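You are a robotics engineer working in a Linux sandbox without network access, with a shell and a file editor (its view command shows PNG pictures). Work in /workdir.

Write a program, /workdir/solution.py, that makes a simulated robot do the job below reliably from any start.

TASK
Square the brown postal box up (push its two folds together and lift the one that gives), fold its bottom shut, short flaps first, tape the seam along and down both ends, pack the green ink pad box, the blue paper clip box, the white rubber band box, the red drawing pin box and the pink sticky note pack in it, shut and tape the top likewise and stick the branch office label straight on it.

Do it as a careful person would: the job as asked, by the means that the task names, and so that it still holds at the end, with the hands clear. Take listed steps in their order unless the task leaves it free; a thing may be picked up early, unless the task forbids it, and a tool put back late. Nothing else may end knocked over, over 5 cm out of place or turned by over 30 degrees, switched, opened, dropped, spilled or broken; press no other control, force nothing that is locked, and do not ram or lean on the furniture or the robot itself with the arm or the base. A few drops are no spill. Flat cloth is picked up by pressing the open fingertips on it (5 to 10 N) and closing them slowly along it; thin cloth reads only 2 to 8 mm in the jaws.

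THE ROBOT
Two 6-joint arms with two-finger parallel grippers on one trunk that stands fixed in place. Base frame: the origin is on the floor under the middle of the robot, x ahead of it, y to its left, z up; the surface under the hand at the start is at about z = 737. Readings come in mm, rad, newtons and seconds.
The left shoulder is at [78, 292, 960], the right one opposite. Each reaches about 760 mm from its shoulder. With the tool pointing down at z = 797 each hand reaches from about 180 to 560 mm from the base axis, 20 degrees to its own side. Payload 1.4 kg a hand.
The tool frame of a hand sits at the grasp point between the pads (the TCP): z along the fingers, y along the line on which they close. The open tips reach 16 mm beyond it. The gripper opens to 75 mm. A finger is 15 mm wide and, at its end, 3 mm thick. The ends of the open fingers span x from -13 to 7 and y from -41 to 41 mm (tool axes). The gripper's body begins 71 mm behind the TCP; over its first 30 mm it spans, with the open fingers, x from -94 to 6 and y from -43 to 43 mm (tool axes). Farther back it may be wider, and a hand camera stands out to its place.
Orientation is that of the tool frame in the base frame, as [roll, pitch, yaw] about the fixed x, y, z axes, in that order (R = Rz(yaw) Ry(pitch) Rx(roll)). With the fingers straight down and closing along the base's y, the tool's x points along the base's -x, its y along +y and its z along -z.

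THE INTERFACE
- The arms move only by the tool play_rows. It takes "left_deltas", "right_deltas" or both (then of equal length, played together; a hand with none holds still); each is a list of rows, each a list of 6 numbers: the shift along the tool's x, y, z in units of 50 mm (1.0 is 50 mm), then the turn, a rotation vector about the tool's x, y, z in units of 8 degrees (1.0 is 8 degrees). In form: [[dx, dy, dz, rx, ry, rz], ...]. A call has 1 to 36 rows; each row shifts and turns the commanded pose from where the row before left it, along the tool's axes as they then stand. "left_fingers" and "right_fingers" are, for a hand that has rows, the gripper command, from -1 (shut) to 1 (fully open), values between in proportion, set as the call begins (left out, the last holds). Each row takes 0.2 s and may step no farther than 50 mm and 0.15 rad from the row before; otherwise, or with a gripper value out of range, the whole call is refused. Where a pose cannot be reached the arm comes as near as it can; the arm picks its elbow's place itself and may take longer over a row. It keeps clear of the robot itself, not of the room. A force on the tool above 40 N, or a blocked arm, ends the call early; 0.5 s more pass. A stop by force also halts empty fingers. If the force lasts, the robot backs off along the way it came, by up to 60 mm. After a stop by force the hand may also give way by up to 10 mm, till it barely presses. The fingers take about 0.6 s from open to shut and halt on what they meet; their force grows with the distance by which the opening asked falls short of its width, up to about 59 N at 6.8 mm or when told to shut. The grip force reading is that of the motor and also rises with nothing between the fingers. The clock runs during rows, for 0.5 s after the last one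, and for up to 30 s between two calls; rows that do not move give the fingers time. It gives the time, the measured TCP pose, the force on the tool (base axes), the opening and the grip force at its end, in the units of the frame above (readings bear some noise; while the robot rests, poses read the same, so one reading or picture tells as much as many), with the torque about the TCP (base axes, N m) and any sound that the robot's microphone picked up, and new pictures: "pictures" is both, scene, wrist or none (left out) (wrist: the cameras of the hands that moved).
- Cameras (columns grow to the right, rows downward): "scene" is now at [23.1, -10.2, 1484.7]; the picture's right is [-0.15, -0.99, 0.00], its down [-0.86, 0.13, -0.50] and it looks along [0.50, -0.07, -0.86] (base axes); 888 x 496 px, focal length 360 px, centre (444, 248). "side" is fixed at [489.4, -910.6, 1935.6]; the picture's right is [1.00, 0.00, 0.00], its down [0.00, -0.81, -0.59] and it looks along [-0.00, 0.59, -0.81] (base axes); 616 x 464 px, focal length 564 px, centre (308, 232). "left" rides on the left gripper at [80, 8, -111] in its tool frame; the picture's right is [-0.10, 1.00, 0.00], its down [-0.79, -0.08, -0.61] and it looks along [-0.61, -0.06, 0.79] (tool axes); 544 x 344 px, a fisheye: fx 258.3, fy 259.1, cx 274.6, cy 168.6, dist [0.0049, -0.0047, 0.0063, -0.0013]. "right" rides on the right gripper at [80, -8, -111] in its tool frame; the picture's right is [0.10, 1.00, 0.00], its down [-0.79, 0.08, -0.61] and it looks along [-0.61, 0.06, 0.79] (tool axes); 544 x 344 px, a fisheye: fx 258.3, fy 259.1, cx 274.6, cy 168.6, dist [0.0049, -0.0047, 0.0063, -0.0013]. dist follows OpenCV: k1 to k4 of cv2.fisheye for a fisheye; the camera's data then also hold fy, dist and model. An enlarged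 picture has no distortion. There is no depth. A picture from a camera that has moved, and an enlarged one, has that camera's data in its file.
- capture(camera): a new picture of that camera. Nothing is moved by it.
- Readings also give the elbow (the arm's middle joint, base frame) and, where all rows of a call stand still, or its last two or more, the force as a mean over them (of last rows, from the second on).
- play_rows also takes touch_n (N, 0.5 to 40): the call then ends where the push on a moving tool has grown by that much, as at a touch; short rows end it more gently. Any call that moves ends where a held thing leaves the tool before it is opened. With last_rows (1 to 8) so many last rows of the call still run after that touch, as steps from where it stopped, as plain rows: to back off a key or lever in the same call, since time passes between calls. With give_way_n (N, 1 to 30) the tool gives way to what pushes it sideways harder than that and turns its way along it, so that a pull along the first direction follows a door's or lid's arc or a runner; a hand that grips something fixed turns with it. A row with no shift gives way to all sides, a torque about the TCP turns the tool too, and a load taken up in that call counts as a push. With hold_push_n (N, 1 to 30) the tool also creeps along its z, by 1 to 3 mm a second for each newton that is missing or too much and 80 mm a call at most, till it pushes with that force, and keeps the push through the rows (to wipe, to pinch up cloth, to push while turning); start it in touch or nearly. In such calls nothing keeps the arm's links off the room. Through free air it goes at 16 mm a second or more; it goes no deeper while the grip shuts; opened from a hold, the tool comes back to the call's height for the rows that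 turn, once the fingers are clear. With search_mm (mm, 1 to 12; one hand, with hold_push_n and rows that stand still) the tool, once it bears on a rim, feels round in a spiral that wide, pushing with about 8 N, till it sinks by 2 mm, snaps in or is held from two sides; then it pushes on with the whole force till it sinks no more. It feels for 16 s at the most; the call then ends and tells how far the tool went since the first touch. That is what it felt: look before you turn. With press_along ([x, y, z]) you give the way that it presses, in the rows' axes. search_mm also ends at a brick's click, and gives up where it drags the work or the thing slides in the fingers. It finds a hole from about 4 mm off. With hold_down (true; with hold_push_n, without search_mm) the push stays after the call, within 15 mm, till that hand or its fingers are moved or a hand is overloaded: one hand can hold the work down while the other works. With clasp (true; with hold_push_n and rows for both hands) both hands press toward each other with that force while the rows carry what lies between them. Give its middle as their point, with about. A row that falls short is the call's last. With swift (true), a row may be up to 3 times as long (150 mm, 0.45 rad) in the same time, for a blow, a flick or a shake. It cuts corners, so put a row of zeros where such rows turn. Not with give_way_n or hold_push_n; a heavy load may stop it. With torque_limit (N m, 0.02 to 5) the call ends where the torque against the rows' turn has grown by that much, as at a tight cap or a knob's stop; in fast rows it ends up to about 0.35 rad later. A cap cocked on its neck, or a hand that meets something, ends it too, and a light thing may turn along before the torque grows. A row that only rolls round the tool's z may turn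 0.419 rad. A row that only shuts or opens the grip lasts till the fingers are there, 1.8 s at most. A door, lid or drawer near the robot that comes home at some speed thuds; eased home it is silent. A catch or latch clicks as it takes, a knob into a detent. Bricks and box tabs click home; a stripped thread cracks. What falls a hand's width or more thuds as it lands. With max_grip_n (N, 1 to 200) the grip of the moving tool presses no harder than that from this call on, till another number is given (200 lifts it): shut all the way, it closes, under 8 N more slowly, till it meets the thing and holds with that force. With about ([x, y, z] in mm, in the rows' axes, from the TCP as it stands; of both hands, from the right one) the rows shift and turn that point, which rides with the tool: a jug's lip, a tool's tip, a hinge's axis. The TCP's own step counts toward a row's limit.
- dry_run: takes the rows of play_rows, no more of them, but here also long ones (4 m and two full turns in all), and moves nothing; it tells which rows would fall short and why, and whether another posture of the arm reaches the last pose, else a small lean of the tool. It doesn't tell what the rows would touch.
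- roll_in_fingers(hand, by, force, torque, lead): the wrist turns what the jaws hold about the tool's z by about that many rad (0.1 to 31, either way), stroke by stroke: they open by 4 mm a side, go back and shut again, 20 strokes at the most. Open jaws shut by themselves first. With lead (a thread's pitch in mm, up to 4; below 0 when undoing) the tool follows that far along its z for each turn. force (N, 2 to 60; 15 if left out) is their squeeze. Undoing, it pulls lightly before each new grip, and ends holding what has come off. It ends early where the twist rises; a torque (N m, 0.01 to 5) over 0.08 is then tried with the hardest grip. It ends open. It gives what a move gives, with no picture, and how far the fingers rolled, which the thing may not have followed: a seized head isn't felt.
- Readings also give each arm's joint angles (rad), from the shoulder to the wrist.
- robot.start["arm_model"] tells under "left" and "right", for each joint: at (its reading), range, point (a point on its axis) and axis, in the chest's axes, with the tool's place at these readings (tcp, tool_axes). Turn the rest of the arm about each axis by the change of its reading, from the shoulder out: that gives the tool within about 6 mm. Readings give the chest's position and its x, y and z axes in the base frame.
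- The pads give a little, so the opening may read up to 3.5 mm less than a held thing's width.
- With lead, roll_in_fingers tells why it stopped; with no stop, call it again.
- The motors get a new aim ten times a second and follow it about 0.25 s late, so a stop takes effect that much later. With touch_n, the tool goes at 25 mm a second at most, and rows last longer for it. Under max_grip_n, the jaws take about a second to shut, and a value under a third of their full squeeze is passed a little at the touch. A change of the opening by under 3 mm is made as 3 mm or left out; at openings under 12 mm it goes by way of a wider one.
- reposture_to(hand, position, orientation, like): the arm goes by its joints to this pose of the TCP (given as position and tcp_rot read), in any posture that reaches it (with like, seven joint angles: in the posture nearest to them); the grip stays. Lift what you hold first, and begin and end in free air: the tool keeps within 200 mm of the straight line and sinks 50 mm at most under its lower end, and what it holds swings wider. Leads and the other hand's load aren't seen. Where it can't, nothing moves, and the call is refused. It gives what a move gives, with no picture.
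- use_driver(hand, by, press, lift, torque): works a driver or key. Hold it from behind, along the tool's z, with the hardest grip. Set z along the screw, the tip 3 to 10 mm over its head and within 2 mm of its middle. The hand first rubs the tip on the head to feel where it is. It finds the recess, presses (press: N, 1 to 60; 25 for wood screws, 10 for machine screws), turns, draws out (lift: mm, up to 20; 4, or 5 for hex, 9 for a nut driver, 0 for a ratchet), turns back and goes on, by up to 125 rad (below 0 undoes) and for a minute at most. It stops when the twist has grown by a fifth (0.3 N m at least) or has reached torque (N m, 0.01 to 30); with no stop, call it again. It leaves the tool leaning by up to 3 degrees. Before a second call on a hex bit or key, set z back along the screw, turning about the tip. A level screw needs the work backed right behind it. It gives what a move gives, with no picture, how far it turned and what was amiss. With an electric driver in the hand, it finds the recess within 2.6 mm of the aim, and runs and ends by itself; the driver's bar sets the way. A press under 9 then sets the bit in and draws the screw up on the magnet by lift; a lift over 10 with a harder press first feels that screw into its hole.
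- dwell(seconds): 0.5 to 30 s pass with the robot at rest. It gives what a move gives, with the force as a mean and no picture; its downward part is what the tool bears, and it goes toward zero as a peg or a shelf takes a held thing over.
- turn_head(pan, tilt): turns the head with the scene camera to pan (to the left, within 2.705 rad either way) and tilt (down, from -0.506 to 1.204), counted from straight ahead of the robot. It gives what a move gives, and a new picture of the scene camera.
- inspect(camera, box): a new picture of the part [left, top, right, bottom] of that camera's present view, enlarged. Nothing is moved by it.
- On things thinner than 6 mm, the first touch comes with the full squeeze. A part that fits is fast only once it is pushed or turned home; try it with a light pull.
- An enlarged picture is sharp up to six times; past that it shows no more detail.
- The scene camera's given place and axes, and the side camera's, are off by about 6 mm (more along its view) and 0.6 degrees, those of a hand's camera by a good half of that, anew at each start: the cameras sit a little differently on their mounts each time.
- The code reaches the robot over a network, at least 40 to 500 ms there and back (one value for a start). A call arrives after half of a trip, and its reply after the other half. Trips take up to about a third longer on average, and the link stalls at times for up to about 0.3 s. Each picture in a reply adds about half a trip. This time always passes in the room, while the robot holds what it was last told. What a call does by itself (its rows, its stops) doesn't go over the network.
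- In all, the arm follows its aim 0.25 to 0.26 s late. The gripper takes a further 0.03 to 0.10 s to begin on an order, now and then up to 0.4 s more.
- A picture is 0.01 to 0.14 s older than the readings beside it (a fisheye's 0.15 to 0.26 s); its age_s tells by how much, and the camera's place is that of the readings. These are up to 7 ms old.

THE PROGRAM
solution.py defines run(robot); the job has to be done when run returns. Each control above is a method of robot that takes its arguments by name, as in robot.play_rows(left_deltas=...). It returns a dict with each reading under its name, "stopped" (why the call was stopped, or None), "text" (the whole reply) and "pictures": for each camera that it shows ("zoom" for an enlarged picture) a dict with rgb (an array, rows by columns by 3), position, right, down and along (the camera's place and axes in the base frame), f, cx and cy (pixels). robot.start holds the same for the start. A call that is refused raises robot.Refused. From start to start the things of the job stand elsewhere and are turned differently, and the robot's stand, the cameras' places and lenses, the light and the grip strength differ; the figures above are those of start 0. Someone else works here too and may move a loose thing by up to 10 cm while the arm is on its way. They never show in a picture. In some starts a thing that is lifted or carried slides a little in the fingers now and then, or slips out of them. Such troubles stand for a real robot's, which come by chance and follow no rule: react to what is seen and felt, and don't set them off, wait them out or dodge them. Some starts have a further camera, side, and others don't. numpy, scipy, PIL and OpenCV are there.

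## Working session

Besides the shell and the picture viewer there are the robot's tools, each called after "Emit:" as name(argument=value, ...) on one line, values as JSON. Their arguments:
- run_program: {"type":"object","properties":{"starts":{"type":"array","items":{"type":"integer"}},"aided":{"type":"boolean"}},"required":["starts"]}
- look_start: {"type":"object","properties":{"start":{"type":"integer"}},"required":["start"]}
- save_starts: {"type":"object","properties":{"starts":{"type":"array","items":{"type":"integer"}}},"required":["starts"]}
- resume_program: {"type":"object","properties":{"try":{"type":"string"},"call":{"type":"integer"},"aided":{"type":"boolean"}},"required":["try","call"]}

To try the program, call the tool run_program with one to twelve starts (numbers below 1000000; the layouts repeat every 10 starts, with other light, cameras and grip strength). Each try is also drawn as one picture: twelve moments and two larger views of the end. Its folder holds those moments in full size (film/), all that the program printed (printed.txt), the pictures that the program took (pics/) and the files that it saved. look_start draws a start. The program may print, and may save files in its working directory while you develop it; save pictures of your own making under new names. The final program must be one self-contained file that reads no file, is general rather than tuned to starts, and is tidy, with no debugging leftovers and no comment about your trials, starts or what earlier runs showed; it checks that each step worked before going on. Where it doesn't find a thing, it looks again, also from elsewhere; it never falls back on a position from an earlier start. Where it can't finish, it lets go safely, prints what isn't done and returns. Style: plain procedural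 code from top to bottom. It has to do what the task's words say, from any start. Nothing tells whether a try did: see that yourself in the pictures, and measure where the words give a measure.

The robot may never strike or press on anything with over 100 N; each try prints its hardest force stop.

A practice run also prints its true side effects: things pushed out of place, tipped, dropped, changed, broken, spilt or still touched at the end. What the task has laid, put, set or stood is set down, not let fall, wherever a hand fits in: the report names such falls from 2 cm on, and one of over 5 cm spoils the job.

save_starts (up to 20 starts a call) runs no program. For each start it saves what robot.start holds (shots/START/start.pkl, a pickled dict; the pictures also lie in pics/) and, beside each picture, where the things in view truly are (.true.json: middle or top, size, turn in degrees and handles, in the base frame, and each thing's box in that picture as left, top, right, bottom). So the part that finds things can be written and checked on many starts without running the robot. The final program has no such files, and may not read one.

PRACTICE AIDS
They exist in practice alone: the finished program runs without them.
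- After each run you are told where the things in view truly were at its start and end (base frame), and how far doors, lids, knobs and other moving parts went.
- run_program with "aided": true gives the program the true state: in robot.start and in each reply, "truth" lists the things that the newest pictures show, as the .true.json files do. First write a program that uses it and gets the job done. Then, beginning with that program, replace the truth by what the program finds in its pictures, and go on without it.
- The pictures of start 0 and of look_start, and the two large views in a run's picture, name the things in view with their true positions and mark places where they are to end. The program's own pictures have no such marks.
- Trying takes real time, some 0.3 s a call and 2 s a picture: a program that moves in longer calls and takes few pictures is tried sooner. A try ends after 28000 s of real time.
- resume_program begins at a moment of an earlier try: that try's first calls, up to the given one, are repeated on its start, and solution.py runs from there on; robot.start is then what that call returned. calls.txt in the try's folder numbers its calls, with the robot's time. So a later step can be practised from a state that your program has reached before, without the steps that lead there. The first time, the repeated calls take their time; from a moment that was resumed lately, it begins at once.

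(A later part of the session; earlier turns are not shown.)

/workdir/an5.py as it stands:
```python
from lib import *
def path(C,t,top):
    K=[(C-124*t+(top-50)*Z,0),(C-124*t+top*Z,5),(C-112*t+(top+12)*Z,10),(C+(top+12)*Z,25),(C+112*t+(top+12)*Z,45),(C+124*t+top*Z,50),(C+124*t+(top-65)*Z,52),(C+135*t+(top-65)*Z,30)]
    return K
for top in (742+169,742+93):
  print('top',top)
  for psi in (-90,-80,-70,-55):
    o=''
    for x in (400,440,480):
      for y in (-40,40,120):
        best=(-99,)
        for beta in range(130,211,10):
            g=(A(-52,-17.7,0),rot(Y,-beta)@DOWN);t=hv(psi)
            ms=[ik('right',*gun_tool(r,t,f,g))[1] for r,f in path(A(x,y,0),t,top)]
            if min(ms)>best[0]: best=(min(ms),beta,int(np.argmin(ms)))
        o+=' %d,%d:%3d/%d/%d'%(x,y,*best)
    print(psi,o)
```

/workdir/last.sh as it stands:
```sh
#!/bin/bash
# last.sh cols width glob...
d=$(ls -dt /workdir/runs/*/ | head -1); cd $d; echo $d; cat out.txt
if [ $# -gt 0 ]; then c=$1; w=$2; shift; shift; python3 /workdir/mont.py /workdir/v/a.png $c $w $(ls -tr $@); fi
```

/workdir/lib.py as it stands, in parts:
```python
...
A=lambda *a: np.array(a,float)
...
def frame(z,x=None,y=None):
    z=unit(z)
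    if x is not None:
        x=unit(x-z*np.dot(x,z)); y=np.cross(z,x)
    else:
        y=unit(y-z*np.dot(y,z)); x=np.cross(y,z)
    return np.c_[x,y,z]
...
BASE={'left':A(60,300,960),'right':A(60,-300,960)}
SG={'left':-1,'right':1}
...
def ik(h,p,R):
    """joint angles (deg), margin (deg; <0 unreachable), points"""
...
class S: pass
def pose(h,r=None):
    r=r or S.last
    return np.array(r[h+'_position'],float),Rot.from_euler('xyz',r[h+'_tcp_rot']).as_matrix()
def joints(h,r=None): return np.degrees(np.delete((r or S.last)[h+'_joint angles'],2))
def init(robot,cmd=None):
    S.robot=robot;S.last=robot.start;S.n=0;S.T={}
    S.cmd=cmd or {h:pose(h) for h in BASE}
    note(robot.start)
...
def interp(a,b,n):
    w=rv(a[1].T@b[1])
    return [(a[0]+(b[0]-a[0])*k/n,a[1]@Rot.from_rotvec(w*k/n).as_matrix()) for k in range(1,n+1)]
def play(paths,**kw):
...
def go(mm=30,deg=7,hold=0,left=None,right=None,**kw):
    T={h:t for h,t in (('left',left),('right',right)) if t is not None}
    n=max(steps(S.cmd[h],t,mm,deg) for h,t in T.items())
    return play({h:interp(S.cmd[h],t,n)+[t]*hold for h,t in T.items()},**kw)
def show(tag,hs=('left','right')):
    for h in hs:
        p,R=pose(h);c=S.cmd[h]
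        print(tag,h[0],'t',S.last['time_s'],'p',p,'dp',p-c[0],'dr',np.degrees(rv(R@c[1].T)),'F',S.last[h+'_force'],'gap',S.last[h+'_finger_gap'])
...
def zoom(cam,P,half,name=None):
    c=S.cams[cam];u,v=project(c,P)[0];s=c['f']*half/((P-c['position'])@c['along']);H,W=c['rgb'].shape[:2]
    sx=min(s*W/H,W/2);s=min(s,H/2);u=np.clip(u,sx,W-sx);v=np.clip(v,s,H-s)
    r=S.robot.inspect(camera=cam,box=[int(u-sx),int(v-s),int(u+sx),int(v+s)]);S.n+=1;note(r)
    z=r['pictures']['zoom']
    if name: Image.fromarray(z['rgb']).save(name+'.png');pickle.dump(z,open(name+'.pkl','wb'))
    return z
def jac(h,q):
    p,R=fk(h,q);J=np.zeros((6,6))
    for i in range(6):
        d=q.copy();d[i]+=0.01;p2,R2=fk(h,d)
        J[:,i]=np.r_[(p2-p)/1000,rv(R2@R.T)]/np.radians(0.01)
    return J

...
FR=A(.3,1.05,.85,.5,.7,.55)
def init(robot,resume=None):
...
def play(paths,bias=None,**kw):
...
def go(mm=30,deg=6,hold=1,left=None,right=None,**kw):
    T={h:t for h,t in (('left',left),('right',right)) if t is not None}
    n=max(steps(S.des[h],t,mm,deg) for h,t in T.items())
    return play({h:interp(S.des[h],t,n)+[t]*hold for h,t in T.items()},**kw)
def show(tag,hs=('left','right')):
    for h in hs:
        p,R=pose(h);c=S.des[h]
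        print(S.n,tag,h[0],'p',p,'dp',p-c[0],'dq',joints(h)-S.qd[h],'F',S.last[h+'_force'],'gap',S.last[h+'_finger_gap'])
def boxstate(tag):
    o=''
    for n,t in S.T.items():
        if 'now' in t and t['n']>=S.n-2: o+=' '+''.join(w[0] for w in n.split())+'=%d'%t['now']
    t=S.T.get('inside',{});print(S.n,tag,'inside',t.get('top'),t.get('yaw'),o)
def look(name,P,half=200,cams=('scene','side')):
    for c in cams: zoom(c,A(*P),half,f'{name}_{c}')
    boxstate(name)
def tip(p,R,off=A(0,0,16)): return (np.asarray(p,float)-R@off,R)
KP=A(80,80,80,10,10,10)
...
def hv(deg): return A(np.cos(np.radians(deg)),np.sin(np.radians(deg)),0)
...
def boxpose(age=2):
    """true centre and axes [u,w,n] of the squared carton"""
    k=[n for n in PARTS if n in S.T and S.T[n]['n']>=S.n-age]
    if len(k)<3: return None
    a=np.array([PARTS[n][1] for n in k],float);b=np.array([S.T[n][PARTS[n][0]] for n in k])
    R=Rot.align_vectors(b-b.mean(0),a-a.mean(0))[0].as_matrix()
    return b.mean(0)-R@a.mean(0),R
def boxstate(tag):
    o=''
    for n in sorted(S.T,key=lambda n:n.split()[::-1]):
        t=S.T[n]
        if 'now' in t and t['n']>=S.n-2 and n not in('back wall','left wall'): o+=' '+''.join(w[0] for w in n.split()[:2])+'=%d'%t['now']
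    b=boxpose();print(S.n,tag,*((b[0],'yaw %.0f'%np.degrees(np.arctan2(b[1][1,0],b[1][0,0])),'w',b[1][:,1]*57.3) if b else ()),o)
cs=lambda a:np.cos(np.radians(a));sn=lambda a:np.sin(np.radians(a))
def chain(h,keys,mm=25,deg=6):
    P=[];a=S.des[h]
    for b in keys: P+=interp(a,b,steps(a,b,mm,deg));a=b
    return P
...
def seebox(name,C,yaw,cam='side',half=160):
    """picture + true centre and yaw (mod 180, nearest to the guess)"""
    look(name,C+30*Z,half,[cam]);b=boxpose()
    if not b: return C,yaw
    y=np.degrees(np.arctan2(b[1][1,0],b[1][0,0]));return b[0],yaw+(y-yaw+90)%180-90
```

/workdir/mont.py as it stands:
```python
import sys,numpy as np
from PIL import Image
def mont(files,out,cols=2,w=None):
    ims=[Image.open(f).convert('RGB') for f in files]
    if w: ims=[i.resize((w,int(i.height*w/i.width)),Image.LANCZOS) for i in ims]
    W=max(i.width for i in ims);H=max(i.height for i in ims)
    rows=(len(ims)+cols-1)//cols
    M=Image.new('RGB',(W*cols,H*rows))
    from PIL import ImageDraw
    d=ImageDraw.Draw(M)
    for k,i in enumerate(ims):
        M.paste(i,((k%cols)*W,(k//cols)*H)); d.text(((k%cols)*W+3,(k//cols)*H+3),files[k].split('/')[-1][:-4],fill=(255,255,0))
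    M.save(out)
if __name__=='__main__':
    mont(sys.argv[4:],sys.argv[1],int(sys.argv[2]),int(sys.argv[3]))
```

View /workdir/v/a.png

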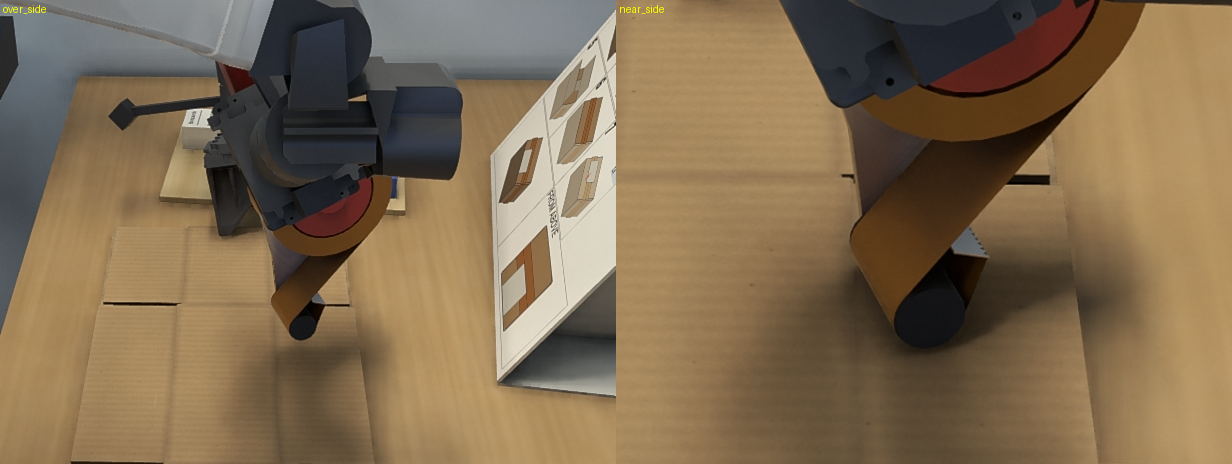

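```bash
cd /workdir
cat > exp.py <<'E'
from lib import *
def run(robot):
    init(robot,('028_start6',105))
    C=A(382,-39,863.3);t=-Y;n=X
    def fork(h,C,psi,rho,r=12,out=0,f=0):
        d=hv(psi);far=-SG[h]*np.cross(Z,d);dn=sn(rho)*far-cs(rho)*Z
        return (*tip(C-(70+out)*d+45.5*Z+76.7*far-r*dn,frame(cs(66)*dn+sn(66)*d,x=-d)),-f*Z)
    def fp(s,a,r,off,u):
        d=-s*n;return C+u*t+76.7*s*n+45.5*Z+r*(Z*cs(a)+d*sn(a))+off*(Z*sn(a)-d*cs(a))
    nn=lambda s,a:Z*sn(a)+s*n*cs(a)
    RR=frame(-sn(50)*Z+cs(50)*hv(80),x=-Z);RL=frame(-sn(40)*Z+cs(40)*hv(-35),x=-Z)
    far=lambda a,off=5:tip(fp(1,a,50,off,20),RR)
    go(right=(far(62)[0]+70*Z,RR),right_fingers=-1);go(15,right=far(62,8));play({'right':[(*far(62),-f*nn(1,75)) for f in (3,6,8)]});show('on',['right'])
    play({'left':[fork('left',C,-90,60,20,o) for o in (0,0,10,25,45,70)]},left_fingers=-.55)
    play({'right':[(*far(a),-f*nn(1,(a+90)/2)) for a,f in np.linspace((62,8),(90,13),6)]})
    near=lambda a:tip(fp(-1,a,np.interp(a,[30,90],[62,48]),6,0),RL)
    p,R=S.des['left'];play({'left':chain('left',[(p+70*Z,R),(near(-25)[0]+60*Z+60*Y,RL),near(-25)],30,7)},left_fingers=-1);show('pre');C,_=seebox('pre',C,-90)
    for k,(a0,a1) in enumerate(((-25,15),(15,45),(45,90))):
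        aa=list(np.linspace(a0,a1,8))+[a1]*2;F=lambda a:-np.interp(a,[-3,10,90],[0,7,11])*nn(-1,a)
        play({'left':[(*near(a),F(a)) for a in aa],'right':[(*S.des['right'],-15*Z-n*(F(a)@n)) for a in aa]});show(f'n{a1}');look(f'n{a1}',C+50*Z,150,['side'])
    play({'left':[near(a) for a in np.linspace(90,25,7)],'right':[far(a) for a in np.linspace(90,25,7)]})
    go(left=(A(300,120,1030),RL),right=(A(380,-200,1030),RR));seebox('rel',C,-90)
E
python3 mock.py
```

```text
mock calls 121
```

Emit:
resume_program(try="028_start6", call=105, aided=true)

```text
start 6: the program ran to its end; ended at 197 s after 16 calls; force stops 2, the hardest at 42 N; side effects: post carton left bottom is still touched; post carton back bottom is still touched; picture: runs/029_start6/film.png
truly, at the start (base frame, mm): brown postal box middle [453.0, 29.0, 744.0], turned -87.0 degrees; green ink pad box middle [482.0, 236.0, 761.0], turned 87.0 degrees; brown postal box inside top [413.0, 27.0, 820.0], turned -87.0 degrees; blue paper clip box middle [592.0, 231.0, 763.0], turned 87.0 degrees; white rubber band box middle [418.0, 329.0, 765.0], turned 87.0 degrees; red drawing pin box middle [600.0, 320.0, 764.0], turned 87.0 degrees; pink sticky note pack middle [512.0, 324.0, 766.0], turned 87.0 degrees; branch office label middle [492.0, -503.0, 817.0], turned -90.0 degrees; brown postal box back bottom flap middle [377.0, -125.0, 753.0], turned to 0.0 degrees (shut 90.0, open 0.0); brown postal box right bottom flap middle [383.0, -160.0, 746.0], turned to -0.0 degrees (shut 90.0, open 0.0); goods board middle [506.0, 280.0, 746.0], turned 87.0 degrees; brown postal box front bottom flap middle [369.0, 25.0, 744.0], turned to 0.0 degrees (shut 90.0, open 0.0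); brown postal box left bottom flap middle [371.0, 60.0, 750.0], turned to 0.0 degrees (shut 90.0, open 0.0); brown postal box back wall middle [461.0, -120.0, 753.0], turned to 178.0 degrees (shut 90.0, open 0.0); brown postal box right wall middle [463.0, -156.0, 746.0], turned to 2.0 degrees (shut 90.0, open 0.0); brown postal box left wall middle [451.0, 64.0, 750.0], turned to 2.0 degrees (shut 90.0, open 0.0)
truly, at the end (base frame, mm): brown postal box middle [285.0, -69.0, 1008.0], turned -40.0 degrees; green ink pad box middle [481.0, 243.0, 761.0], turned 87.0 degrees; brown postal box inside top [321.0, 3.0, 1040.0], turned -40.0 degrees; blue paper clip box middle [592.0, 232.0, 763.0], turned 87.0 degrees; white rubber band box middle [418.0, 329.0, 765.0], turned 87.0 degrees; red drawing pin box middle [600.0, 320.0, 764.0], turned 87.0 degrees; pink sticky note pack middle [512.0, 324.0, 766.0], turned 87.0 degrees; branch office label middle [492.0, -503.0, 817.0], turned -90.0 degrees; brown postal box left bottom flap middle [262.0, 52.0, 1017.0], turned to 63.1 degrees (shut 90.0, open 0.0); brown postal box back bottom flap middle [354.0, 74.0, 1076.0], turned to 4.6 degrees (shut 90.0, open 0.0); brown postal box left wall middle [262.0, 50.0, 949.0], turned to 89.3 degrees (shut 90.0, open 0.0); brown postal box back wall middle [387.0, 47.0, 1004.0], turned to 90.7 degrees (shut 90.0, open 0.0); brown postal box right top flap middle [439.0, -101.0, 994.0], turned to 0.2 degrees (shut 90.0, open 0.0); brown postal box right wall middle [410.0, -73.0, 1063.0], turned to 89.3 degrees (shut 90.0, open 0.0); brown postal box front top flap middle [317.0, -98.0, 936.0], turned to 1.2 degrees (shut 90.0, open 0.0); brown postal box left top flap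 middle [287.0, 27.0, 877.0], turned to -10.8 degrees (shut 90.0, open 0.0)
truly, parts that move: brown postal box back bottom flap turns from 90 (shut) to 0 (open) degrees: 0 at the start, 0 to 62.6 on the way, 4.6 at the end; brown postal box right bottom flap turns from 90 (shut) to 0 (open) degrees: -0 at the start, -0 to 90 on the way, 63.5 at the end; brown postal box front bottom flap turns from 90 (shut) to 0 (open) degrees: 0 at the start, -1.4 to 0 on the way, -1.4 at the end; brown postal box left bottom flap turns from 90 (shut) to 0 (open) degrees: 0 at the start, 0 to 88.8 on the way, 63.1 at the end; brown postal box back wall turns from 90 (shut) to 0 (open) degrees: 178 at the start, 87.7 to 178 on the way, 90.7 at the end; brown postal box right wall turns from 90 (shut) to 0 (open) degrees: 2 at the start, 2 to 92.3 on the way, 89.3 at the end; brown postal box left wall turns from 90 (shut) to 0 (open) degrees: 2 at the start, 2 to 92.3 on the way, 89.3 at the end; brown postal box right top flap turns from 90 (shut) to 0 (open) degrees: 0.2 at the start, 0.2 to 0.2 on the way, 0.2 at the end
```

```bash
cd /workdir; ./last.sh 3 420 '*_side.png'
```

```text
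/workdir/runs/029_start6/
108 on r p [419.2 -66.3 947.8] dp [ 4.1  2.8 -1.1] dq [ 0.2  0.4 -0.2 -0.9  0.2 -0.6] F [4.7, 1.5, 8.3] gap 0.0
STOPPED stopped in row 11 (right hand): the force on the tool passed its limit at 40 N (the readings are from after the stop); the commanded pose is now the measured one
111 pre l p [347.3 101.6 950.8] dp [0. 0. 0.] dq [ 0.   0.   0.   0.1 -0.1 -0.2] F [-0.3, 0.5, 0.3] gap 2.7
111 pre r p [409.3 -81.7 921.7] dp [  2.4 -12.6  -4.4] dq [-0.7 -0.5  1.   0.1  2.5 -0.1] F [1.2, 0.1, -0.3] gap 0.0
112 pre [306.   -5.2 873.9] yaw -76 w [ -1.5   5.7 -57. ]  bb=31 lb=84 rb=85 lt=1 rt=0 rw=89
113 n15 l p [241.7  41.6 971.4] dp [ 12.1  39.8 -19.7] dq [-0.5 -1.3  4.6  1.4  7.4 -5.1] F [-7.4, 8.2, 0.3] gap 2.7
113 n15 r p [425.4 -89.2 928.7] dp [ 18.5 -20.1   2.6] dq [-1.9 -0.9  0.5 -1.8  4.6  1.4] F [13.8, -5.2, 2.8] gap 0.0
114 n15 [289.6 -62.9 879.6] yaw -36 w [  7.6  10.6 -55.8]  bb=1 lb=79 rb=63 lt=1 rt=0 rw=92
115 n45 l p [255.1  46.9 937.9] dp [ -1.3  45.1 -37.4] dq [-0.6  0.4  4.7  4.3  4.3 -4.8] F [-9.4, 7.3, 7.9] gap 2.7
115 n45 r p [419.2 -94.2 923.2] dp [ 12.3 -25.1  -2.9] dq [-2.1 -0.6  0.5  0.1  4.8  1.4] F [10.5, -6.8, 3.4] gap 0.0
116 n45 [290.6 -72.  873.5] yaw -42 w [  6.8  -0.5 -56.9]  bb=8 lb=79 rb=63 bt=0 lt=1 rt=0 rw=91
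STOPPED stopped in row 9 (left hand): the force on the tool passed its limit at 42 N (the readings are from after the stop); the commanded pose is now the measured one
117 n90 l p [263.8  41.5 936.4] dp [0. 0. 0.] dq [ 0.1 -0.1  0.1 -0.1  0.1  0. ] F [-2.1, 3.0, 2.9] gap 2.7
117 n90 r p [ 437.7 -104.5  921.8] dp [0. 0. 0.] dq [-0.  -0.   0.1  0.  -0.   0. ] F [0.3, -0.4, -0.3] gap 0.0
118 n90 [298.8 -77.8 870. ] yaw -41 w [  7.1  -1.  -56.9]  bb=8 lb=79 rb=63 bt=0 lt=-3 rt=0 rw=91
121 rel [327.4 -20.9 988. ] yaw -43 w [ 10.4 -19.7 -52.8]  bb=4 lb=63 rb=63 bt=0 ft=1 lt=-10 rt=0 rw=89
calls 121
```

View /workdir/v/a.png

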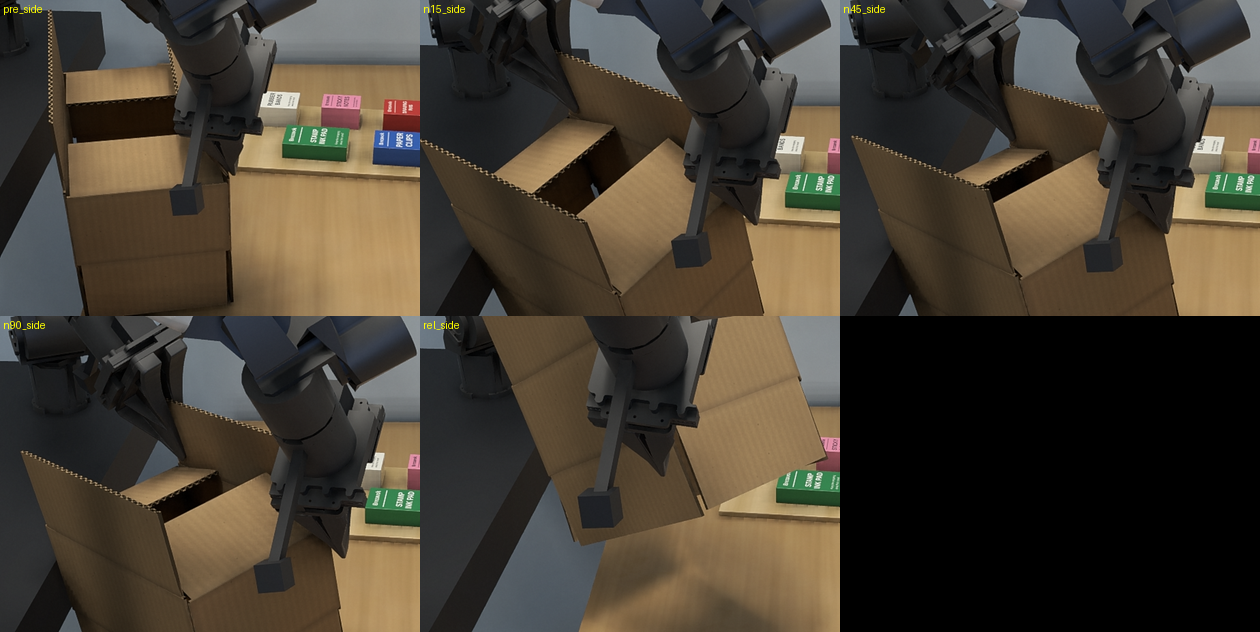

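```bash
cd /workdir; tail -18 runs/029_start6/calls.txt | cut -c1-100; ls runs/029_start6/film; python3 - <<'E'
import pickle,numpy as np
from lib import *
st=pickle.load(open('runs/029_start6/state.pkl','rb'))
for n in range(105,112):
    l=st[n][7];print(n,*[(l[h+'_position'],st[n][1][h][0].round(0).tolist(),l[h+'_force'],l[h+'_finger_gap']) for h in('left','right')])
E
python3 mont.py v/a.png 3 500 $(ls runs/029_start6/film/* | head -6)
```

```text
104 171.2 s play_rows
105 171.3 s inspect
106 173.7 s play_rows
107 175.5 s play_rows
108 176.6 s play_rows
109 178.4 s play_rows
110 180.3 s play_rows
111 183.0 s play_rows
112 183.0 s inspect
113 187.0 s play_rows
114 187.1 s inspect
115 189.8 s play_rows
116 189.9 s inspect
117 192.4 s play_rows
118 192.4 s inspect
119 194.9 s play_rows
120 196.9 s play_rows
121 197.0 s inspect
00_164s.png
01_164s.png
02_174s.png
03_174s.png
04_174s.png
05_183s.png
06_183s.png
07_195s.png
08_195s.png
09_195s.png
10_197s.png
11_197s.png
105 ([440.4, 48.3, 918.3], [440.0, 46.0, 919.0], [0.0, 0.0, 3.6], 2.9) ([302.2, -249.6, 997.1], [300.0, -250.0, 1000.0], [-1.0, 1.4, -2.3], 17.2)
106 ([440.4, 48.2, 918.1], [440.0, 46.0, 919.0], [0.5, 0.2, 2.8], 2.9) ([415.8, -69.4, 1017.5], [415.0, -69.0, 1019.0], [-3.9, -1.1, -2.0], 0.0)
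107 ([440.3, 48.2, 918.1], [440.0, 46.0, 919.0], [-0.1, -1.1, 2.7], 2.9) ([418.2, -68.9, 952.8], [417.0, -69.0, 952.0], [-0.4, -0.5, 1.9], 0.0)
108 ([440.0, 48.1, 917.9], [440.0, 46.0, 919.0], [-2.2, 0.7, 2.8], 2.9) ([419.2, -66.3, 947.8], [415.0, -69.0, 949.0], [4.7, 1.5, 8.3], 0.0)
109 ([431.3, 111.7, 924.3], [436.0, 116.0, 922.0], [2.4, -2.0, -0.2], 17.4) ([395.4, -76.9, 928.2], [415.0, -69.0, 949.0], [0.1, 0.7, 2.7], 0.0)
110 ([430.7, 112.4, 924.2], [436.0, 116.0, 922.0], [3.3, -2.3, -0.3], 17.4) ([394.2, -77.9, 926.0], [407.0, -69.0, 926.0], [-0.4, -3.3, 17.6], 0.0)
111 ([347.3, 101.6, 950.8], [347.0, 102.0, 951.0], [-0.3, 0.5, 0.3], 2.7) ([409.3, -81.7, 921.7], [407.0, -69.0, 926.0], [1.2, 0.1, -0.3], 0.0)
```

View /workdir/v/a.png

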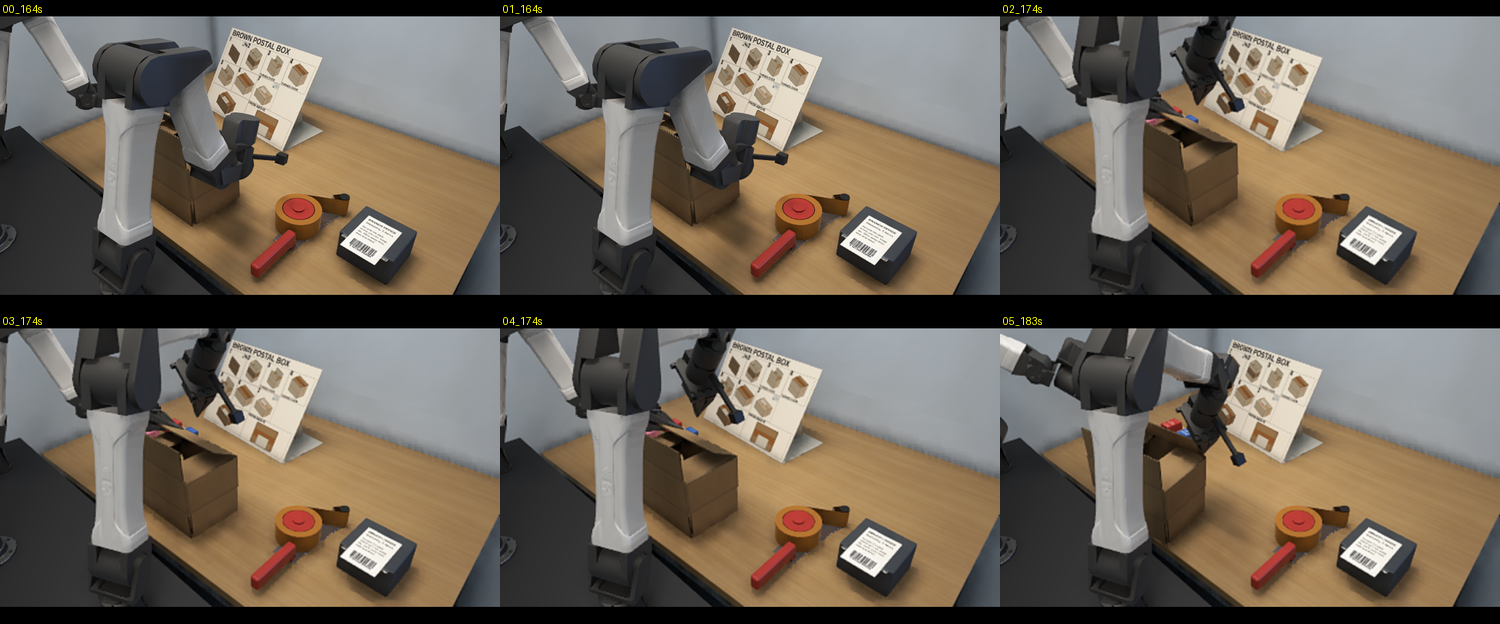

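```bash
cd /workdir; for r in 024 025 026 027; do echo "== $r"; grep -v ' dq ' runs/${r}_start6/out.txt | cut -c1-150; done; cat runs/025_start6/exp.txt runs/026_start6/exp.txt
```

```text
== 024
104 rel [383.  -39.  863.3] yaw -89 w [  0.    0.  -57.3]  bb=29 fb=-1 lb=80 rb=88 lt=1 rt=0 rw=87
111 yawed [437.7 -43.3 863.3] yaw -4 w [ -0.1  -0.1 -57.3]  bb=28 fb=-1 lb=79 rb=88 ft=0 rw=87
115 l [487.1   1.1 862.3] yaw -10 w [  0.1   0.7 -57.3]  bb=20 fb=21 lb=81 rb=82 ft=13 rw=89
117 r [485.8  -5.6 861.4] yaw -9 w [  0.4   1.6 -57.3]  bb=23 fb=29 lb=83 rb=84 ft=18 lt=1 rw=89
119 rel2 [492.   32.8 871.2] yaw -7 w [ -0.3 -10.1 -56.4]  bb=23 fb=33 lb=85 rb=84 ft=5 lt=1 rw=89
123 half [463.5   6.2 863.3] yaw -10 w [  0.    0.1 -57.3]  bb=23 fb=22 lb=83 rb=83 bt=0 rw=89
126 held [455.7  -7.5 863.3] yaw -10 w [ -0.    0.  -57.3]  bb=23 fb=22 lb=82 rb=82 bt=0 rw=89
calls 126
== 025
117 l [437.4 -64.5 862.8] yaw -4 w [ -0.1   1.2 -57.3]  bb=31 fb=1 lb=80 rb=88 bt=-10 ft=0 rw=87
119 r [441.1 -50.3 862.5] yaw -5 w [  0.1  -0.3 -57.3]  bb=20 fb=6 lb=81 rb=81 bt=10 ft=-8 rw=87
121 rel2 [435.7 -39.4 908.4] yaw -7 w [ -1.4   5.5 -57. ]  bb=20 fb=6 lb=81 rb=81 bt=1 ft=0
125 half [426.2 -32.5 863.3] yaw -10 w [ -0.   -0.  -57.3]  bb=20 fb=6 lb=81 rb=81 ft=1 lt=1 rw=89
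128 held [421.5 -15.  863.3] yaw -16 w [ -0.   -0.  -57.3]  bb=20 fb=6 lb=86 rb=81 ft=1 lt=1 rw=90
calls 128
== 026
104 a [368.1 -38.1 872.3] yaw -89 w [  7.6   0.2 -56.8]  bb=53 fb=-1 lb=85 rb=88 lt=1 rt=0 rw=87
106 back [373.8 -37.1 874. ] yaw -90 w [  8.9   0.2 -56.6]  bb=39 fb=-1 lb=83 rb=88 lt=1 rt=0 rw=87
108 forth [368.8 -38.3 871.6] yaw -90 w [  7.9   0.2 -56.7]  bb=52 fb=-1 lb=85 rb=88 lt=1 rt=0 rw=87
[-0.12, 0.22, 0.08] [-0.01, 0.14, -0.1]
110 back [378.3 -38.1 875.8] yaw -90 w [ 11.1   0.3 -56.2]  bb=32 fb=-1 lb=81 rb=88 lt=1 rt=0 rw=87
112 forth [372.5 -38.1 872.2] yaw -89 w [  9.4   0.2 -56.5]  bb=52 fb=-1 lb=85 rb=88 lt=1 rt=0 rw=87
[-0.14, 0.25, 0.02] [0.05, 0.06, -0.02]
114 back [381.4 -37.4 876.7] yaw -89 w [ 12.3   0.3 -56. ]  bb=27 fb=-1 lb=79 rb=88 lt=1 rt=0 rw=87
116 forth [373.4 -38.1 873. ] yaw -89 w [ 10.8   0.2 -56.3]  bb=51 fb=-1 lb=85 rb=88 lt=1 rt=0 rw=87
[-0.05, 0.26, 0.16] [0.02, 0.05, -0.03]
118 back [381.4 -38.1 875.8] yaw -90 w [ 11.8   0.1 -56.1]  bb=24 fb=-1 lb=77 rb=88 lt=1 rt=0 rw=87
120 forth [372.8 -38.  872.8] yaw -90 w [ 10.2   0.1 -56.4]  bb=51 fb=-1 lb=85 rb=88 lt=1 rt=0 rw=87
[-0.45, 0.21, 0.0] [0.17, 0.13, 0.23]
122 back [380.8 -36.4 879.3] yaw -90 w [ 11.2   0.6 -56.2]  bb=21 fb=-1 lb=76 rb=87 lt=1 rt=0 rw=87
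124 forth [366.2 -36.  873.7] yaw -91 w [ 13.   -0.1 -55.8]  bb=40 fb=-1 lb=83 rb=88 lt=1 rt=0 rw=87
[0.69, 1.9, -0.37] [-0.63, 1.69, 0.33]
126 back [378.3 -34.2 885.6] yaw -90 w [  9.9   0.2 -56.4]  bb=21 fb=-1 lb=76 rb=87 lt=1 rt=0 rw=87
128 forth [347.4 -35.  870.2] yaw -91 w [ 10.   -0.  -56.4]  bb=27 fb=-1 lb=78 rb=88 lt=1 rt=0 rw=87
[2.33, 4.24, -0.56] [-3.57, 4.38, -0.1]
calls 128
== 027
117 l [438.2 -74.9 863.6] yaw -3 w [ -0.2   2.8 -57.2]  bb=27 fb=1 lb=80 rb=87 ft=0 lt=1 rw=87
119 r [448.  -44.5 862.9] yaw 1 w [  0.2  -1.7 -57.3]  bb=27 fb=1 lb=80 rb=87 ft=-1 lt=1 rw=87
121 rel2 [467.8 -50.5 863.3] yaw -6 w [ -0.1  -0.1 -57.3]  bb=24 fb=1 lb=79 rb=86 ft=0 lt=1
calls 121
from lib import *
def run(robot):
    init(robot,('024_start6',111));C1,yaw=A(437.7,-43.3,863.3),-4
    p,R=S.des['left'];go(left=(p+25*Z-40*X,R));go(left=(p+25*Z-40*X+220*Y,R))
    def at(h,a,f=0):
        d=SG[h]*hv(yaw+90);H=C1-76.7*d+45.5*Z;nn=Z*sn(a)-d*cs(a)
        return (*tip(H+np.interp(a,[30,90],[63,52])*(Z*cs(a)+d*sn(a))+5*nn,frame(-Z+.85*d+.35*X,x=-X)),-f*nn)
    go(**{h:(at(h,-15)[0]+40*Z,at(h,-15)[1]) for h in BASE},left_fingers=-1,right_fingers=-1);go(left=at('left',10)[:2],right=at('right',-15)[:2])
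    play({'left':[at('left',a,np.interp(a,[25,90],[0,12])) for a in np.linspace(10,90,12)],'right':[at('right',min(0,a)) for a in np.linspace(-15,30,12)]});show('l');look('l',C1+40*Z,150,['scene'])
    play({'right':[at('right',a,np.interp(a,[0,20,90],[2,8,7])) for a in np.linspace(0,90,14)]});show('r');look('r',C1+40*Z,150,['scene'])
    play({h:[at(h,a) for a in np.linspace(90,10,8)] for h in BASE});C1,yaw=seebox('rel2',C1,0,'scene')
    RH=frame(-Z+.65*hv(-35),x=-hv(-35));H=C1+48*Z-30*X
    p,R=S.des['left'];go(left=(p+40*Z,R),right=(A(330,-280,1000),S.des['right'][1]))
    go(left=tip(H+75*Z,RH),left_fingers=1);go(8,left=tip(H+20*Z,RH));look('half',C1+40*Z,150,['scene'])
    go(4,left=tip(H,RH),left_fingers=.3,bias={'left':push('left',tip(H,RH),-14*Z)},hold=3);show('held',['left']);look('held',C1+40*Z,150)
from lib import *
def run(robot):
    init(robot,('022_start6',101))
    C=A(387,-39,863.3)
    def at(h,rho,r):
        d=SG[h]*Y;dn=sn(rho)*X-cs(rho)*Z
        return tip(C-70*d+45.5*Z+76.7*X-r*dn,frame(cs(66)*dn+sn(66)*d,x=-d))
    go(6,**{h:at(h,60,48) for h in BASE},left_fingers=-.7,right_fingers=-.7)
    play({h:[S.des[h]]*2 for h in BASE},left_fingers=-1,right_fingers=-1);look('a',C+50*Z,150,['side'])
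    for th in (47,42,38,34,30,26):
        play({h:[at(h,a,48) for a in np.linspace(60,th,6)]+[at(h,th,48)] for h in BASE});zoom('side',C,150);boxstate('back')
        play({h:[at(h,a,48) for a in np.linspace(th,60,6)]+[at(h,60,48)] for h in BASE});zoom('side',C,150);boxstate('forth');print(S.last['left_moment'],S.last['right_moment'])
```

```bash
cd /workdir
cat >> lib.py <<'E'
def exerted(h,at=A(0,0,12)):
    """force the tool exerts, from the joints' lag behind their command (friction not removed)"""
    p,R=pose(h);q=joints(h);J=jac(h,q);r=R@at/1000
    Jp=J[:3]+np.cross(J[3:].T,r).T;d=ik(h,*S.cmd[h])[0]-q
    W=1/(KP*FR);return np.linalg.lstsq(Jp.T*W[:,None],KP*np.radians(d)*W,rcond=None)[0]
E
cat > exp.py <<'E'
from lib import *
def run(robot):
    init(robot,('028_start6',105))
    C=A(382,-39,863.3);t=-Y;n=X;L=S.des['left'];L0=pose('left')[0]
    def fp(s,a,r,off,u):
        d=-s*n;return C+u*t+76.7*s*n+45.5*Z+r*(Z*cs(a)+d*sn(a))+off*(Z*sn(a)-d*cs(a))
    nn=lambda s,a:Z*sn(a)+s*n*cs(a)
    RR=frame(-sn(35)*Z+cs(35)*hv(45),x=-Z)
    near=lambda a:tip(fp(-1,a,np.interp(a,[30,90],[65,52]),6,-50),RR)
    go(right=(near(-25)[0]-100*Y-15*X,RR),right_fingers=-1);go(right=near(-20));a0=-20;f0=0
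    for a1,f1 in ((0,2),(0,5),(5,7),(12,8),(22,8),(35,8),(50,8),(65,9),(80,10),(90,13)):
        K=np.linspace((a0,f0),(a1,f1),4)[1:];F=lambda a,f:-f*nn(-1,max(0,a-10) if a<85 else a)
        play({'right':[(*near(a),F(a,f)) for a,f in K],'left':[(*L,-5*Z-n*(F(a,f)@n)) for a,f in K]});a0,f0=a1,f1
        p,R=pose('right');tp=p+16*R[:,2]
        zoom('side',C+50*Z,150,f'n{a1}_{f1}' if a1 in(12,50,90) else None);b=boxpose()
        print(a1,f1,'tip-hinge',tp-(b[0]-76.7*n+45.5*Z) if b else '','dR',p-S.des['right'][0],'dL',pose('left')[0]-L0,'F',exerted('right'),end=' ');boxstate('')
E
python3 mock.py
```

```text
mock calls 127
```

Emit:
resume_program(try="028_start6", call=105, aided=true)

```text
start 6: the program ran to its end; ended at 188 s after 22 calls; force stops 0; side effects: post carton left bottom is still touched; post carton back bottom is still touched; post carton front bottom is still touched; picture: runs/030_start6/film.png
truly, at the start (base frame, mm): brown postal box middle [453.0, 29.0, 744.0], turned -87.0 degrees; green ink pad box middle [482.0, 236.0, 761.0], turned 87.0 degrees; brown postal box inside top [413.0, 27.0, 820.0], turned -87.0 degrees; blue paper clip box middle [592.0, 231.0, 763.0], turned 87.0 degrees; white rubber band box middle [418.0, 329.0, 765.0], turned 87.0 degrees; red drawing pin box middle [600.0, 320.0, 764.0], turned 87.0 degrees; pink sticky note pack middle [512.0, 324.0, 766.0], turned 87.0 degrees; branch office label middle [492.0, -503.0, 817.0], turned -90.0 degrees; brown postal box back bottom flap middle [377.0, -125.0, 753.0], turned to 0.0 degrees (shut 90.0, open 0.0); brown postal box right bottom flap middle [383.0, -160.0, 746.0], turned to -0.0 degrees (shut 90.0, open 0.0); goods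 board middle [506.0, 280.0, 746.0], turned 87.0 degrees; brown postal box front bottom flap middle [369.0, 25.0, 744.0], turned to 0.0 degrees (shut 90.0, open 0.0); brown postal box left bottom flap middle [371.0, 60.0, 750.0], turned to 0.0 degrees (shut 90.0, open 0.0); brown postal box back wall middle [461.0, -120.0, 753.0], turned to 178.0 degrees (shut 90.0, open 0.0); brown postal box right wall middle [463.0, -156.0, 746.0], turned to 2.0 degrees (shut 90.0, open 0.0); brown postal box left wall middle [451.0, 64.0, 750.0], turned to 2.0 degrees (shut 90.0, open 0.0)
truly, at the end (base frame, mm): brown postal box middle [344.0, -29.0, 862.0], turned -81.0 degrees; green ink pad box middle [481.0, 243.0, 761.0], turned 87.0 degrees; brown postal box inside top [419.0, -17.0, 902.0], turned -81.0 degrees; blue paper clip box middle [592.0, 232.0, 763.0], turned 87.0 degrees; white rubber band box middle [418.0, 329.0, 765.0], turned 87.0 degrees; red drawing pin box middle [600.0, 320.0, 764.0], turned 87.0 degrees; pink sticky note pack middle [512.0, 324.0, 766.0], turned 87.0 degrees; branch office label middle [492.0, -503.0, 817.0], turned -90.0 degrees; brown postal box front bottom flap middle [361.0, -26.0, 942.0], turned to 28.5 degrees (shut 90.0, open 0.0); brown postal box left bottom flap middle [408.0, 54.0, 906.0], turned to 87.1 degrees (shut 90.0, open 0.0); brown postal box left wall middle [403.0, 92.0, 863.0], turned to 88.4 degrees (shut 90.0, open 0.0); brown postal box back bottom flap middle [462.0, -14.0, 926.0], turned to 62.4 degrees (shut 90.0, open 0.0); brown postal box back wall middle [496.0, -9.0, 863.0], turned to 91.6 degrees (shut 90.0, open 0.0); brown postal box right bottom flap middle [432.0, -92.0, 905.0], turned to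 88.7 degrees (shut 90.0, open 0.0); brown postal box left top flap middle [404.0, 91.0, 783.0], turned to 1.3 degrees (shut 90.0, open 0.0); brown postal box front top flap middle [337.0, -30.0, 779.0], turned to -10.6 degrees (shut 90.0, open 0.0)
truly, parts that move: brown postal box back bottom flap turns from 90 (shut) to 0 (open) degrees: 0 at the start, 0 to 62.5 on the way, 62.4 at the end; brown postal box right bottom flap turns from 90 (shut) to 0 (open) degrees: -0 at the start, -0 to 90 on the way, 88.7 at the end; brown postal box front bottom flap turns from 90 (shut) to 0 (open) degrees: 0 at the start, -1.4 to 31.6 on the way, 28.5 at the end; brown postal box left bottom flap turns from 90 (shut) to 0 (open) degrees: 0 at the start, 0 to 88.8 on the way, 87.1 at the end; brown postal box back wall turns from 90 (shut) to 0 (open) degrees: 178 at the start, 91.6 to 178 on the way, 91.6 at the end; brown postal box right wall turns from 90 (shut) to 0 (open) degrees: 2 at the start, 2 to 88.4 on the way, 88.3 at the end; brown postal box left wall turns from 90 (shut) to 0 (open) degrees: 2 at the start, 2 to 88.4 on the way, 88.4 at the end; brown postal box right top flap turns from 90 (shut) to 0 (open) degrees: 0.2 at the start, 0.2 to 0.2 on the way, 0.2 at the end
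```

```bash
cd /workdir; ./last.sh 3 420 'n*.png'
```

```text
/workdir/runs/030_start6/
0 2 tip-hinge [-4.4 44.7 58.4] dR [ 1.2 -4.9 -6.4] dL [-1.3 -2.2 -0.2] F [ 1.5  0.6 -0.1] 109  [381.6 -38.9 863.4] yaw -90 w [ -0.1  -0.  -57.3]  bb=62 fb=2 lb=86 rb=88 bt=1 ft=1 lt=1
0 5 tip-hinge [-1.8 44.1 58.9] dR [ 3.5 -5.5 -5.9] dL [-2.3 -2.8 -0.3] F [ 3.5 -0.2  1.1] 111  [381.3 -38.9 863.4] yaw -90 w [ -0.1  -0.  -57.3]  bb=62 fb=4 lb=86 rb=88 bt=1 ft=1 lt=1
5 7 tip-hinge [ 3.4 43.4 59.3] dR [ 2.8 -6.1 -5.9] dL [-2.9 -3.3 -0.6] F [ 6.6  1.  -0.8] 113  [381.3 -38.9 863.4] yaw -90 w [ -0.1  -0.  -57.3]  bb=62 fb=8 lb=86 rb=88 bt=1 ft=1 lt=1
12 8 tip-hinge [15.  44.2 60.7] dR [ 5.7 -5.3 -3.3] dL [-3.  -3.3 -0.6] F [ 7.8  1.7 -1.1] 115  [380.7 -38.9 864. ] yaw -90 w [ -0.4  -0.  -57.3]  bb=62 fb=18 lb=87 rb=88 bt=0 ft=1 lt=1
22 8 tip-hinge [25.1 45.7 62.2] dR [ 5.1 -4.4 -0.3] dL [-3.1 -3.3 -0.7] F [ 8.4  2.3 -3.8] 117  [381.2 -39.4 863.4] yaw -90 w [ -0.2   0.  -57.3]  bb=62 fb=27 lb=87 rb=88 bt=1 ft=1 lt=1 rw=88
35 8 tip-hinge [28.2 44.7 59.2] dR [-2.2 -4.   3.4] dL [-1.4 -1.4 -0.6] F [12.2  5.3 -9.1] 119  [383.4 -37.8 863.3] yaw -90 w [ -0.   -0.  -57.3]  bb=62 fb=31 lb=87 rb=88 bt=1 lt=1 rw=88
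50 8 tip-hinge [25.8 42.4 55.7] dR [-3.8 -0.5 11.7] dL [ 6.1  7.1 -0.7] F [ 15.3   9.1 -15.8] 121  [394.9 -31.7 863.1] yaw -87 w [ -0.1  -0.1 -57.3]  bb=62 fb=31 lb=87 rb=88 bt=5 lt=1 rw=88
65 9 tip-hinge [24.  41.3 52.4] dR [-5.5  2.1 22. ] dL [10.5 11.9 -0.8] F [ 19.9  14.6 -23.6] 123  [402.  -27.9 863. ] yaw -85 w [  0.   -0.1 -57.3]  bb=62 fb=31 lb=87 rb=88 bt=7 lt=1 rw=88
80 10 tip-hinge [20.7 39.2 50.8] dR [-1.9  5.2 33.5] dL [16.3 19.1 -1.2] F [ 20.9  17.5 -28.3] 125  [411.9 -22.4 862.2] yaw -83 w [  0.1  -0.1 -57.3]  bb=62 fb=31 lb=87 rb=88 bt=10 lt=1 rw=88
90 13 tip-hinge [-3.2 44.4 18.4] dR [-17.3  12.8  11.7] dL [22.  24.1  0. ] F [ 11.1   8.2 -24.5] 127  [418.8 -19.5 863. ] yaw -82 w [ -0.3  -0.3 -57.3]  bb=62 fb=31 lb=87 rb=88 bt=10 ft=-10 lt=1
calls 127
```

View /workdir/v/a.png

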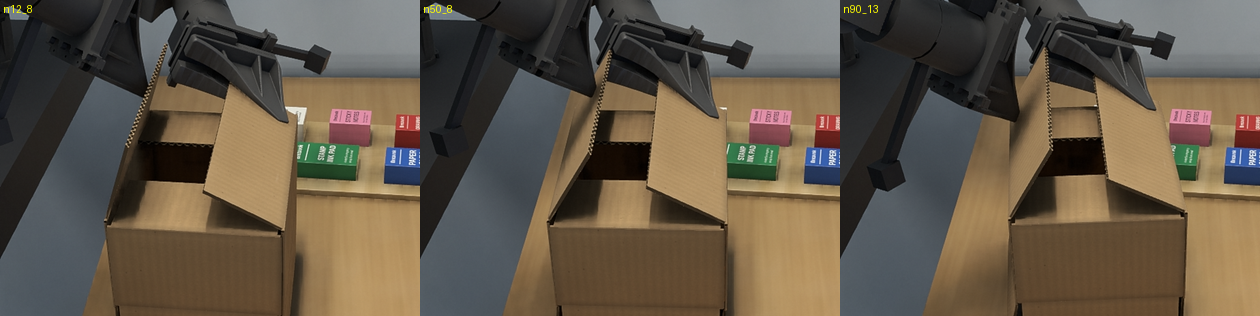

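```bash
cd /workdir
cat > exp.py <<'E'
from lib import *
def run(robot):
    init(robot,('022_start6',101))
    C=A(383,-39,863.3);t=-Y;n=X
    def fork(h,rho,r,out,lam,f=0):
        d=SG[h]*Y;dn=sn(rho)*X-cs(rho)*Z
        return (*tip(C-(70+out)*d+45.5*Z+76.7*X-r*dn,frame(cs(lam)*dn+sn(lam)*d,x=dn)),-f*Z)
    def fp(s,a,r,off,u):
        d=-s*n;return C+u*t+76.7*s*n+45.5*Z+r*(Z*cs(a)+d*sn(a))+off*(Z*sn(a)-d*cs(a))
    nn=lambda s,a:Z*sn(a)+s*n*cs(a)
    play({h:[fork(h,*k) for k in np.linspace((62,16,0,66,5),(60,28,16,80,4),6)] for h in BASE})
    play({'left':[fork('left',60,28,16,80,4)]*3,'right':[fork('right',58,28,16,80)]*3},left_fingers=-1,right_fingers=-.55)
    play({'right':[fork('right',58,28,o,80) for o in (30,50,70)]});show('out',['left']);C,_=seebox('out',C,-90)
    L=S.des['left'];L0=pose('left')[0]
    RR=frame(-sn(40)*Z+cs(40)*hv(50),x=-Z)
    near=lambda a:tip(fp(-1,a,np.interp(a,[30,90],[65,50]),6,np.interp(a,[40,90],[-50,0])),RR)
    play({'right':chain('right',[(A(290,-220,980),RR),(near(-25)[0]-100*Y-15*X,RR),near(-20)],30,7)},right_fingers=-1)
    K=[(a,np.interp(a,[-10,0,10,50,90],[0,5,8,8,14])) for a in np.linspace(-20,90,20)];F=lambda a,f:-f*nn(-1,np.interp(a,[10,80,90],[0,70,90]))
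    play({'right':[(*near(a),F(a,f)) for a,f in K],'left':[(*L,-4*Z-n*(F(a,f)@n)) for a,f in K]});show('near');C,_=seebox('near',C,-90)
    play({'left':[fork('left',*k) for k in ((50,28,18,80),(38,30,25,80),(32,32,45,75),(32,35,70,75))]},left_fingers=-.3);C,_=seebox('lout',C,-90)
    RL=frame(-sn(40)*Z+cs(40)*hv(-70),x=-Z);o=A(0,39,16)
    far=lambda a,f=0:(*tip(fp(1,a,np.interp(a,[30,90],[62,42]),6,-85),RL,o),-f*nn(1,np.interp(a,[30,90],[35,90])),o if a<88 else A(0,0,16))
    play({'left':chain('left',[(far(12)[0]+70*Y+20*Z,RL),(far(12)[0]+20*Z,RL),far(12)[:2]],25,7)},left_fingers=1);look('over',C+50*Z,150,['side'])
    K=[(a,np.interp(a,[25,60,85,90],[0,7,10,15])) for a in np.linspace(12,90,14)]
    play({'left':[far(*k) for k in K],'right':[(*S.des['right'],-14*Z-n*(far(*k)[2]@n)) for k in K]});show('far');C,_=seebox('far',C,-90)
    p,R=S.des['right'];play({'left':[(*S.des['left'],-20*Z,A(0,0,16))]*5,'right':[(p+k*(20*Z-25*Y),R) for k in range(5)]});show('held',['left']);C,_=seebox('held',C,-90)
E
python3 mock.py
```

```text
MARGIN 104 right -38.5 [  -9.3   25.4  118.2   44.4    5.3 -156.5]
MARGIN 106 right -1.7 [  -9.3   14.   133.     9.7    7.4 -119.7]
mock calls 116
```

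```bash
cd /workdir; python3 - <<'E'
s=open('exp.py').read()
a=s.index("    play({h:[fork(h,*k) for k in np.linspace((62,16");b=s.index(";show('out'")
s=s[:a]+"""    play({'left':[fork('left',*k) for k in np.linspace((62,16,0,66,5),(60,28,16,80,4),6)]},left_fingers=-.7)
    play({'left':[fork('left',60,28,16,80,4)]*3,'right':[fork('right',60,18,0,66,2)]*3},left_fingers=-1,right_fingers=-.55)
    play({'right':[fork('right',58,20,o,66) for o in (10,25,45,70)]})"""+s[b:]
open('exp.py','w').write(s)
E
python3 mock.py
```

```text
mock calls 116
```

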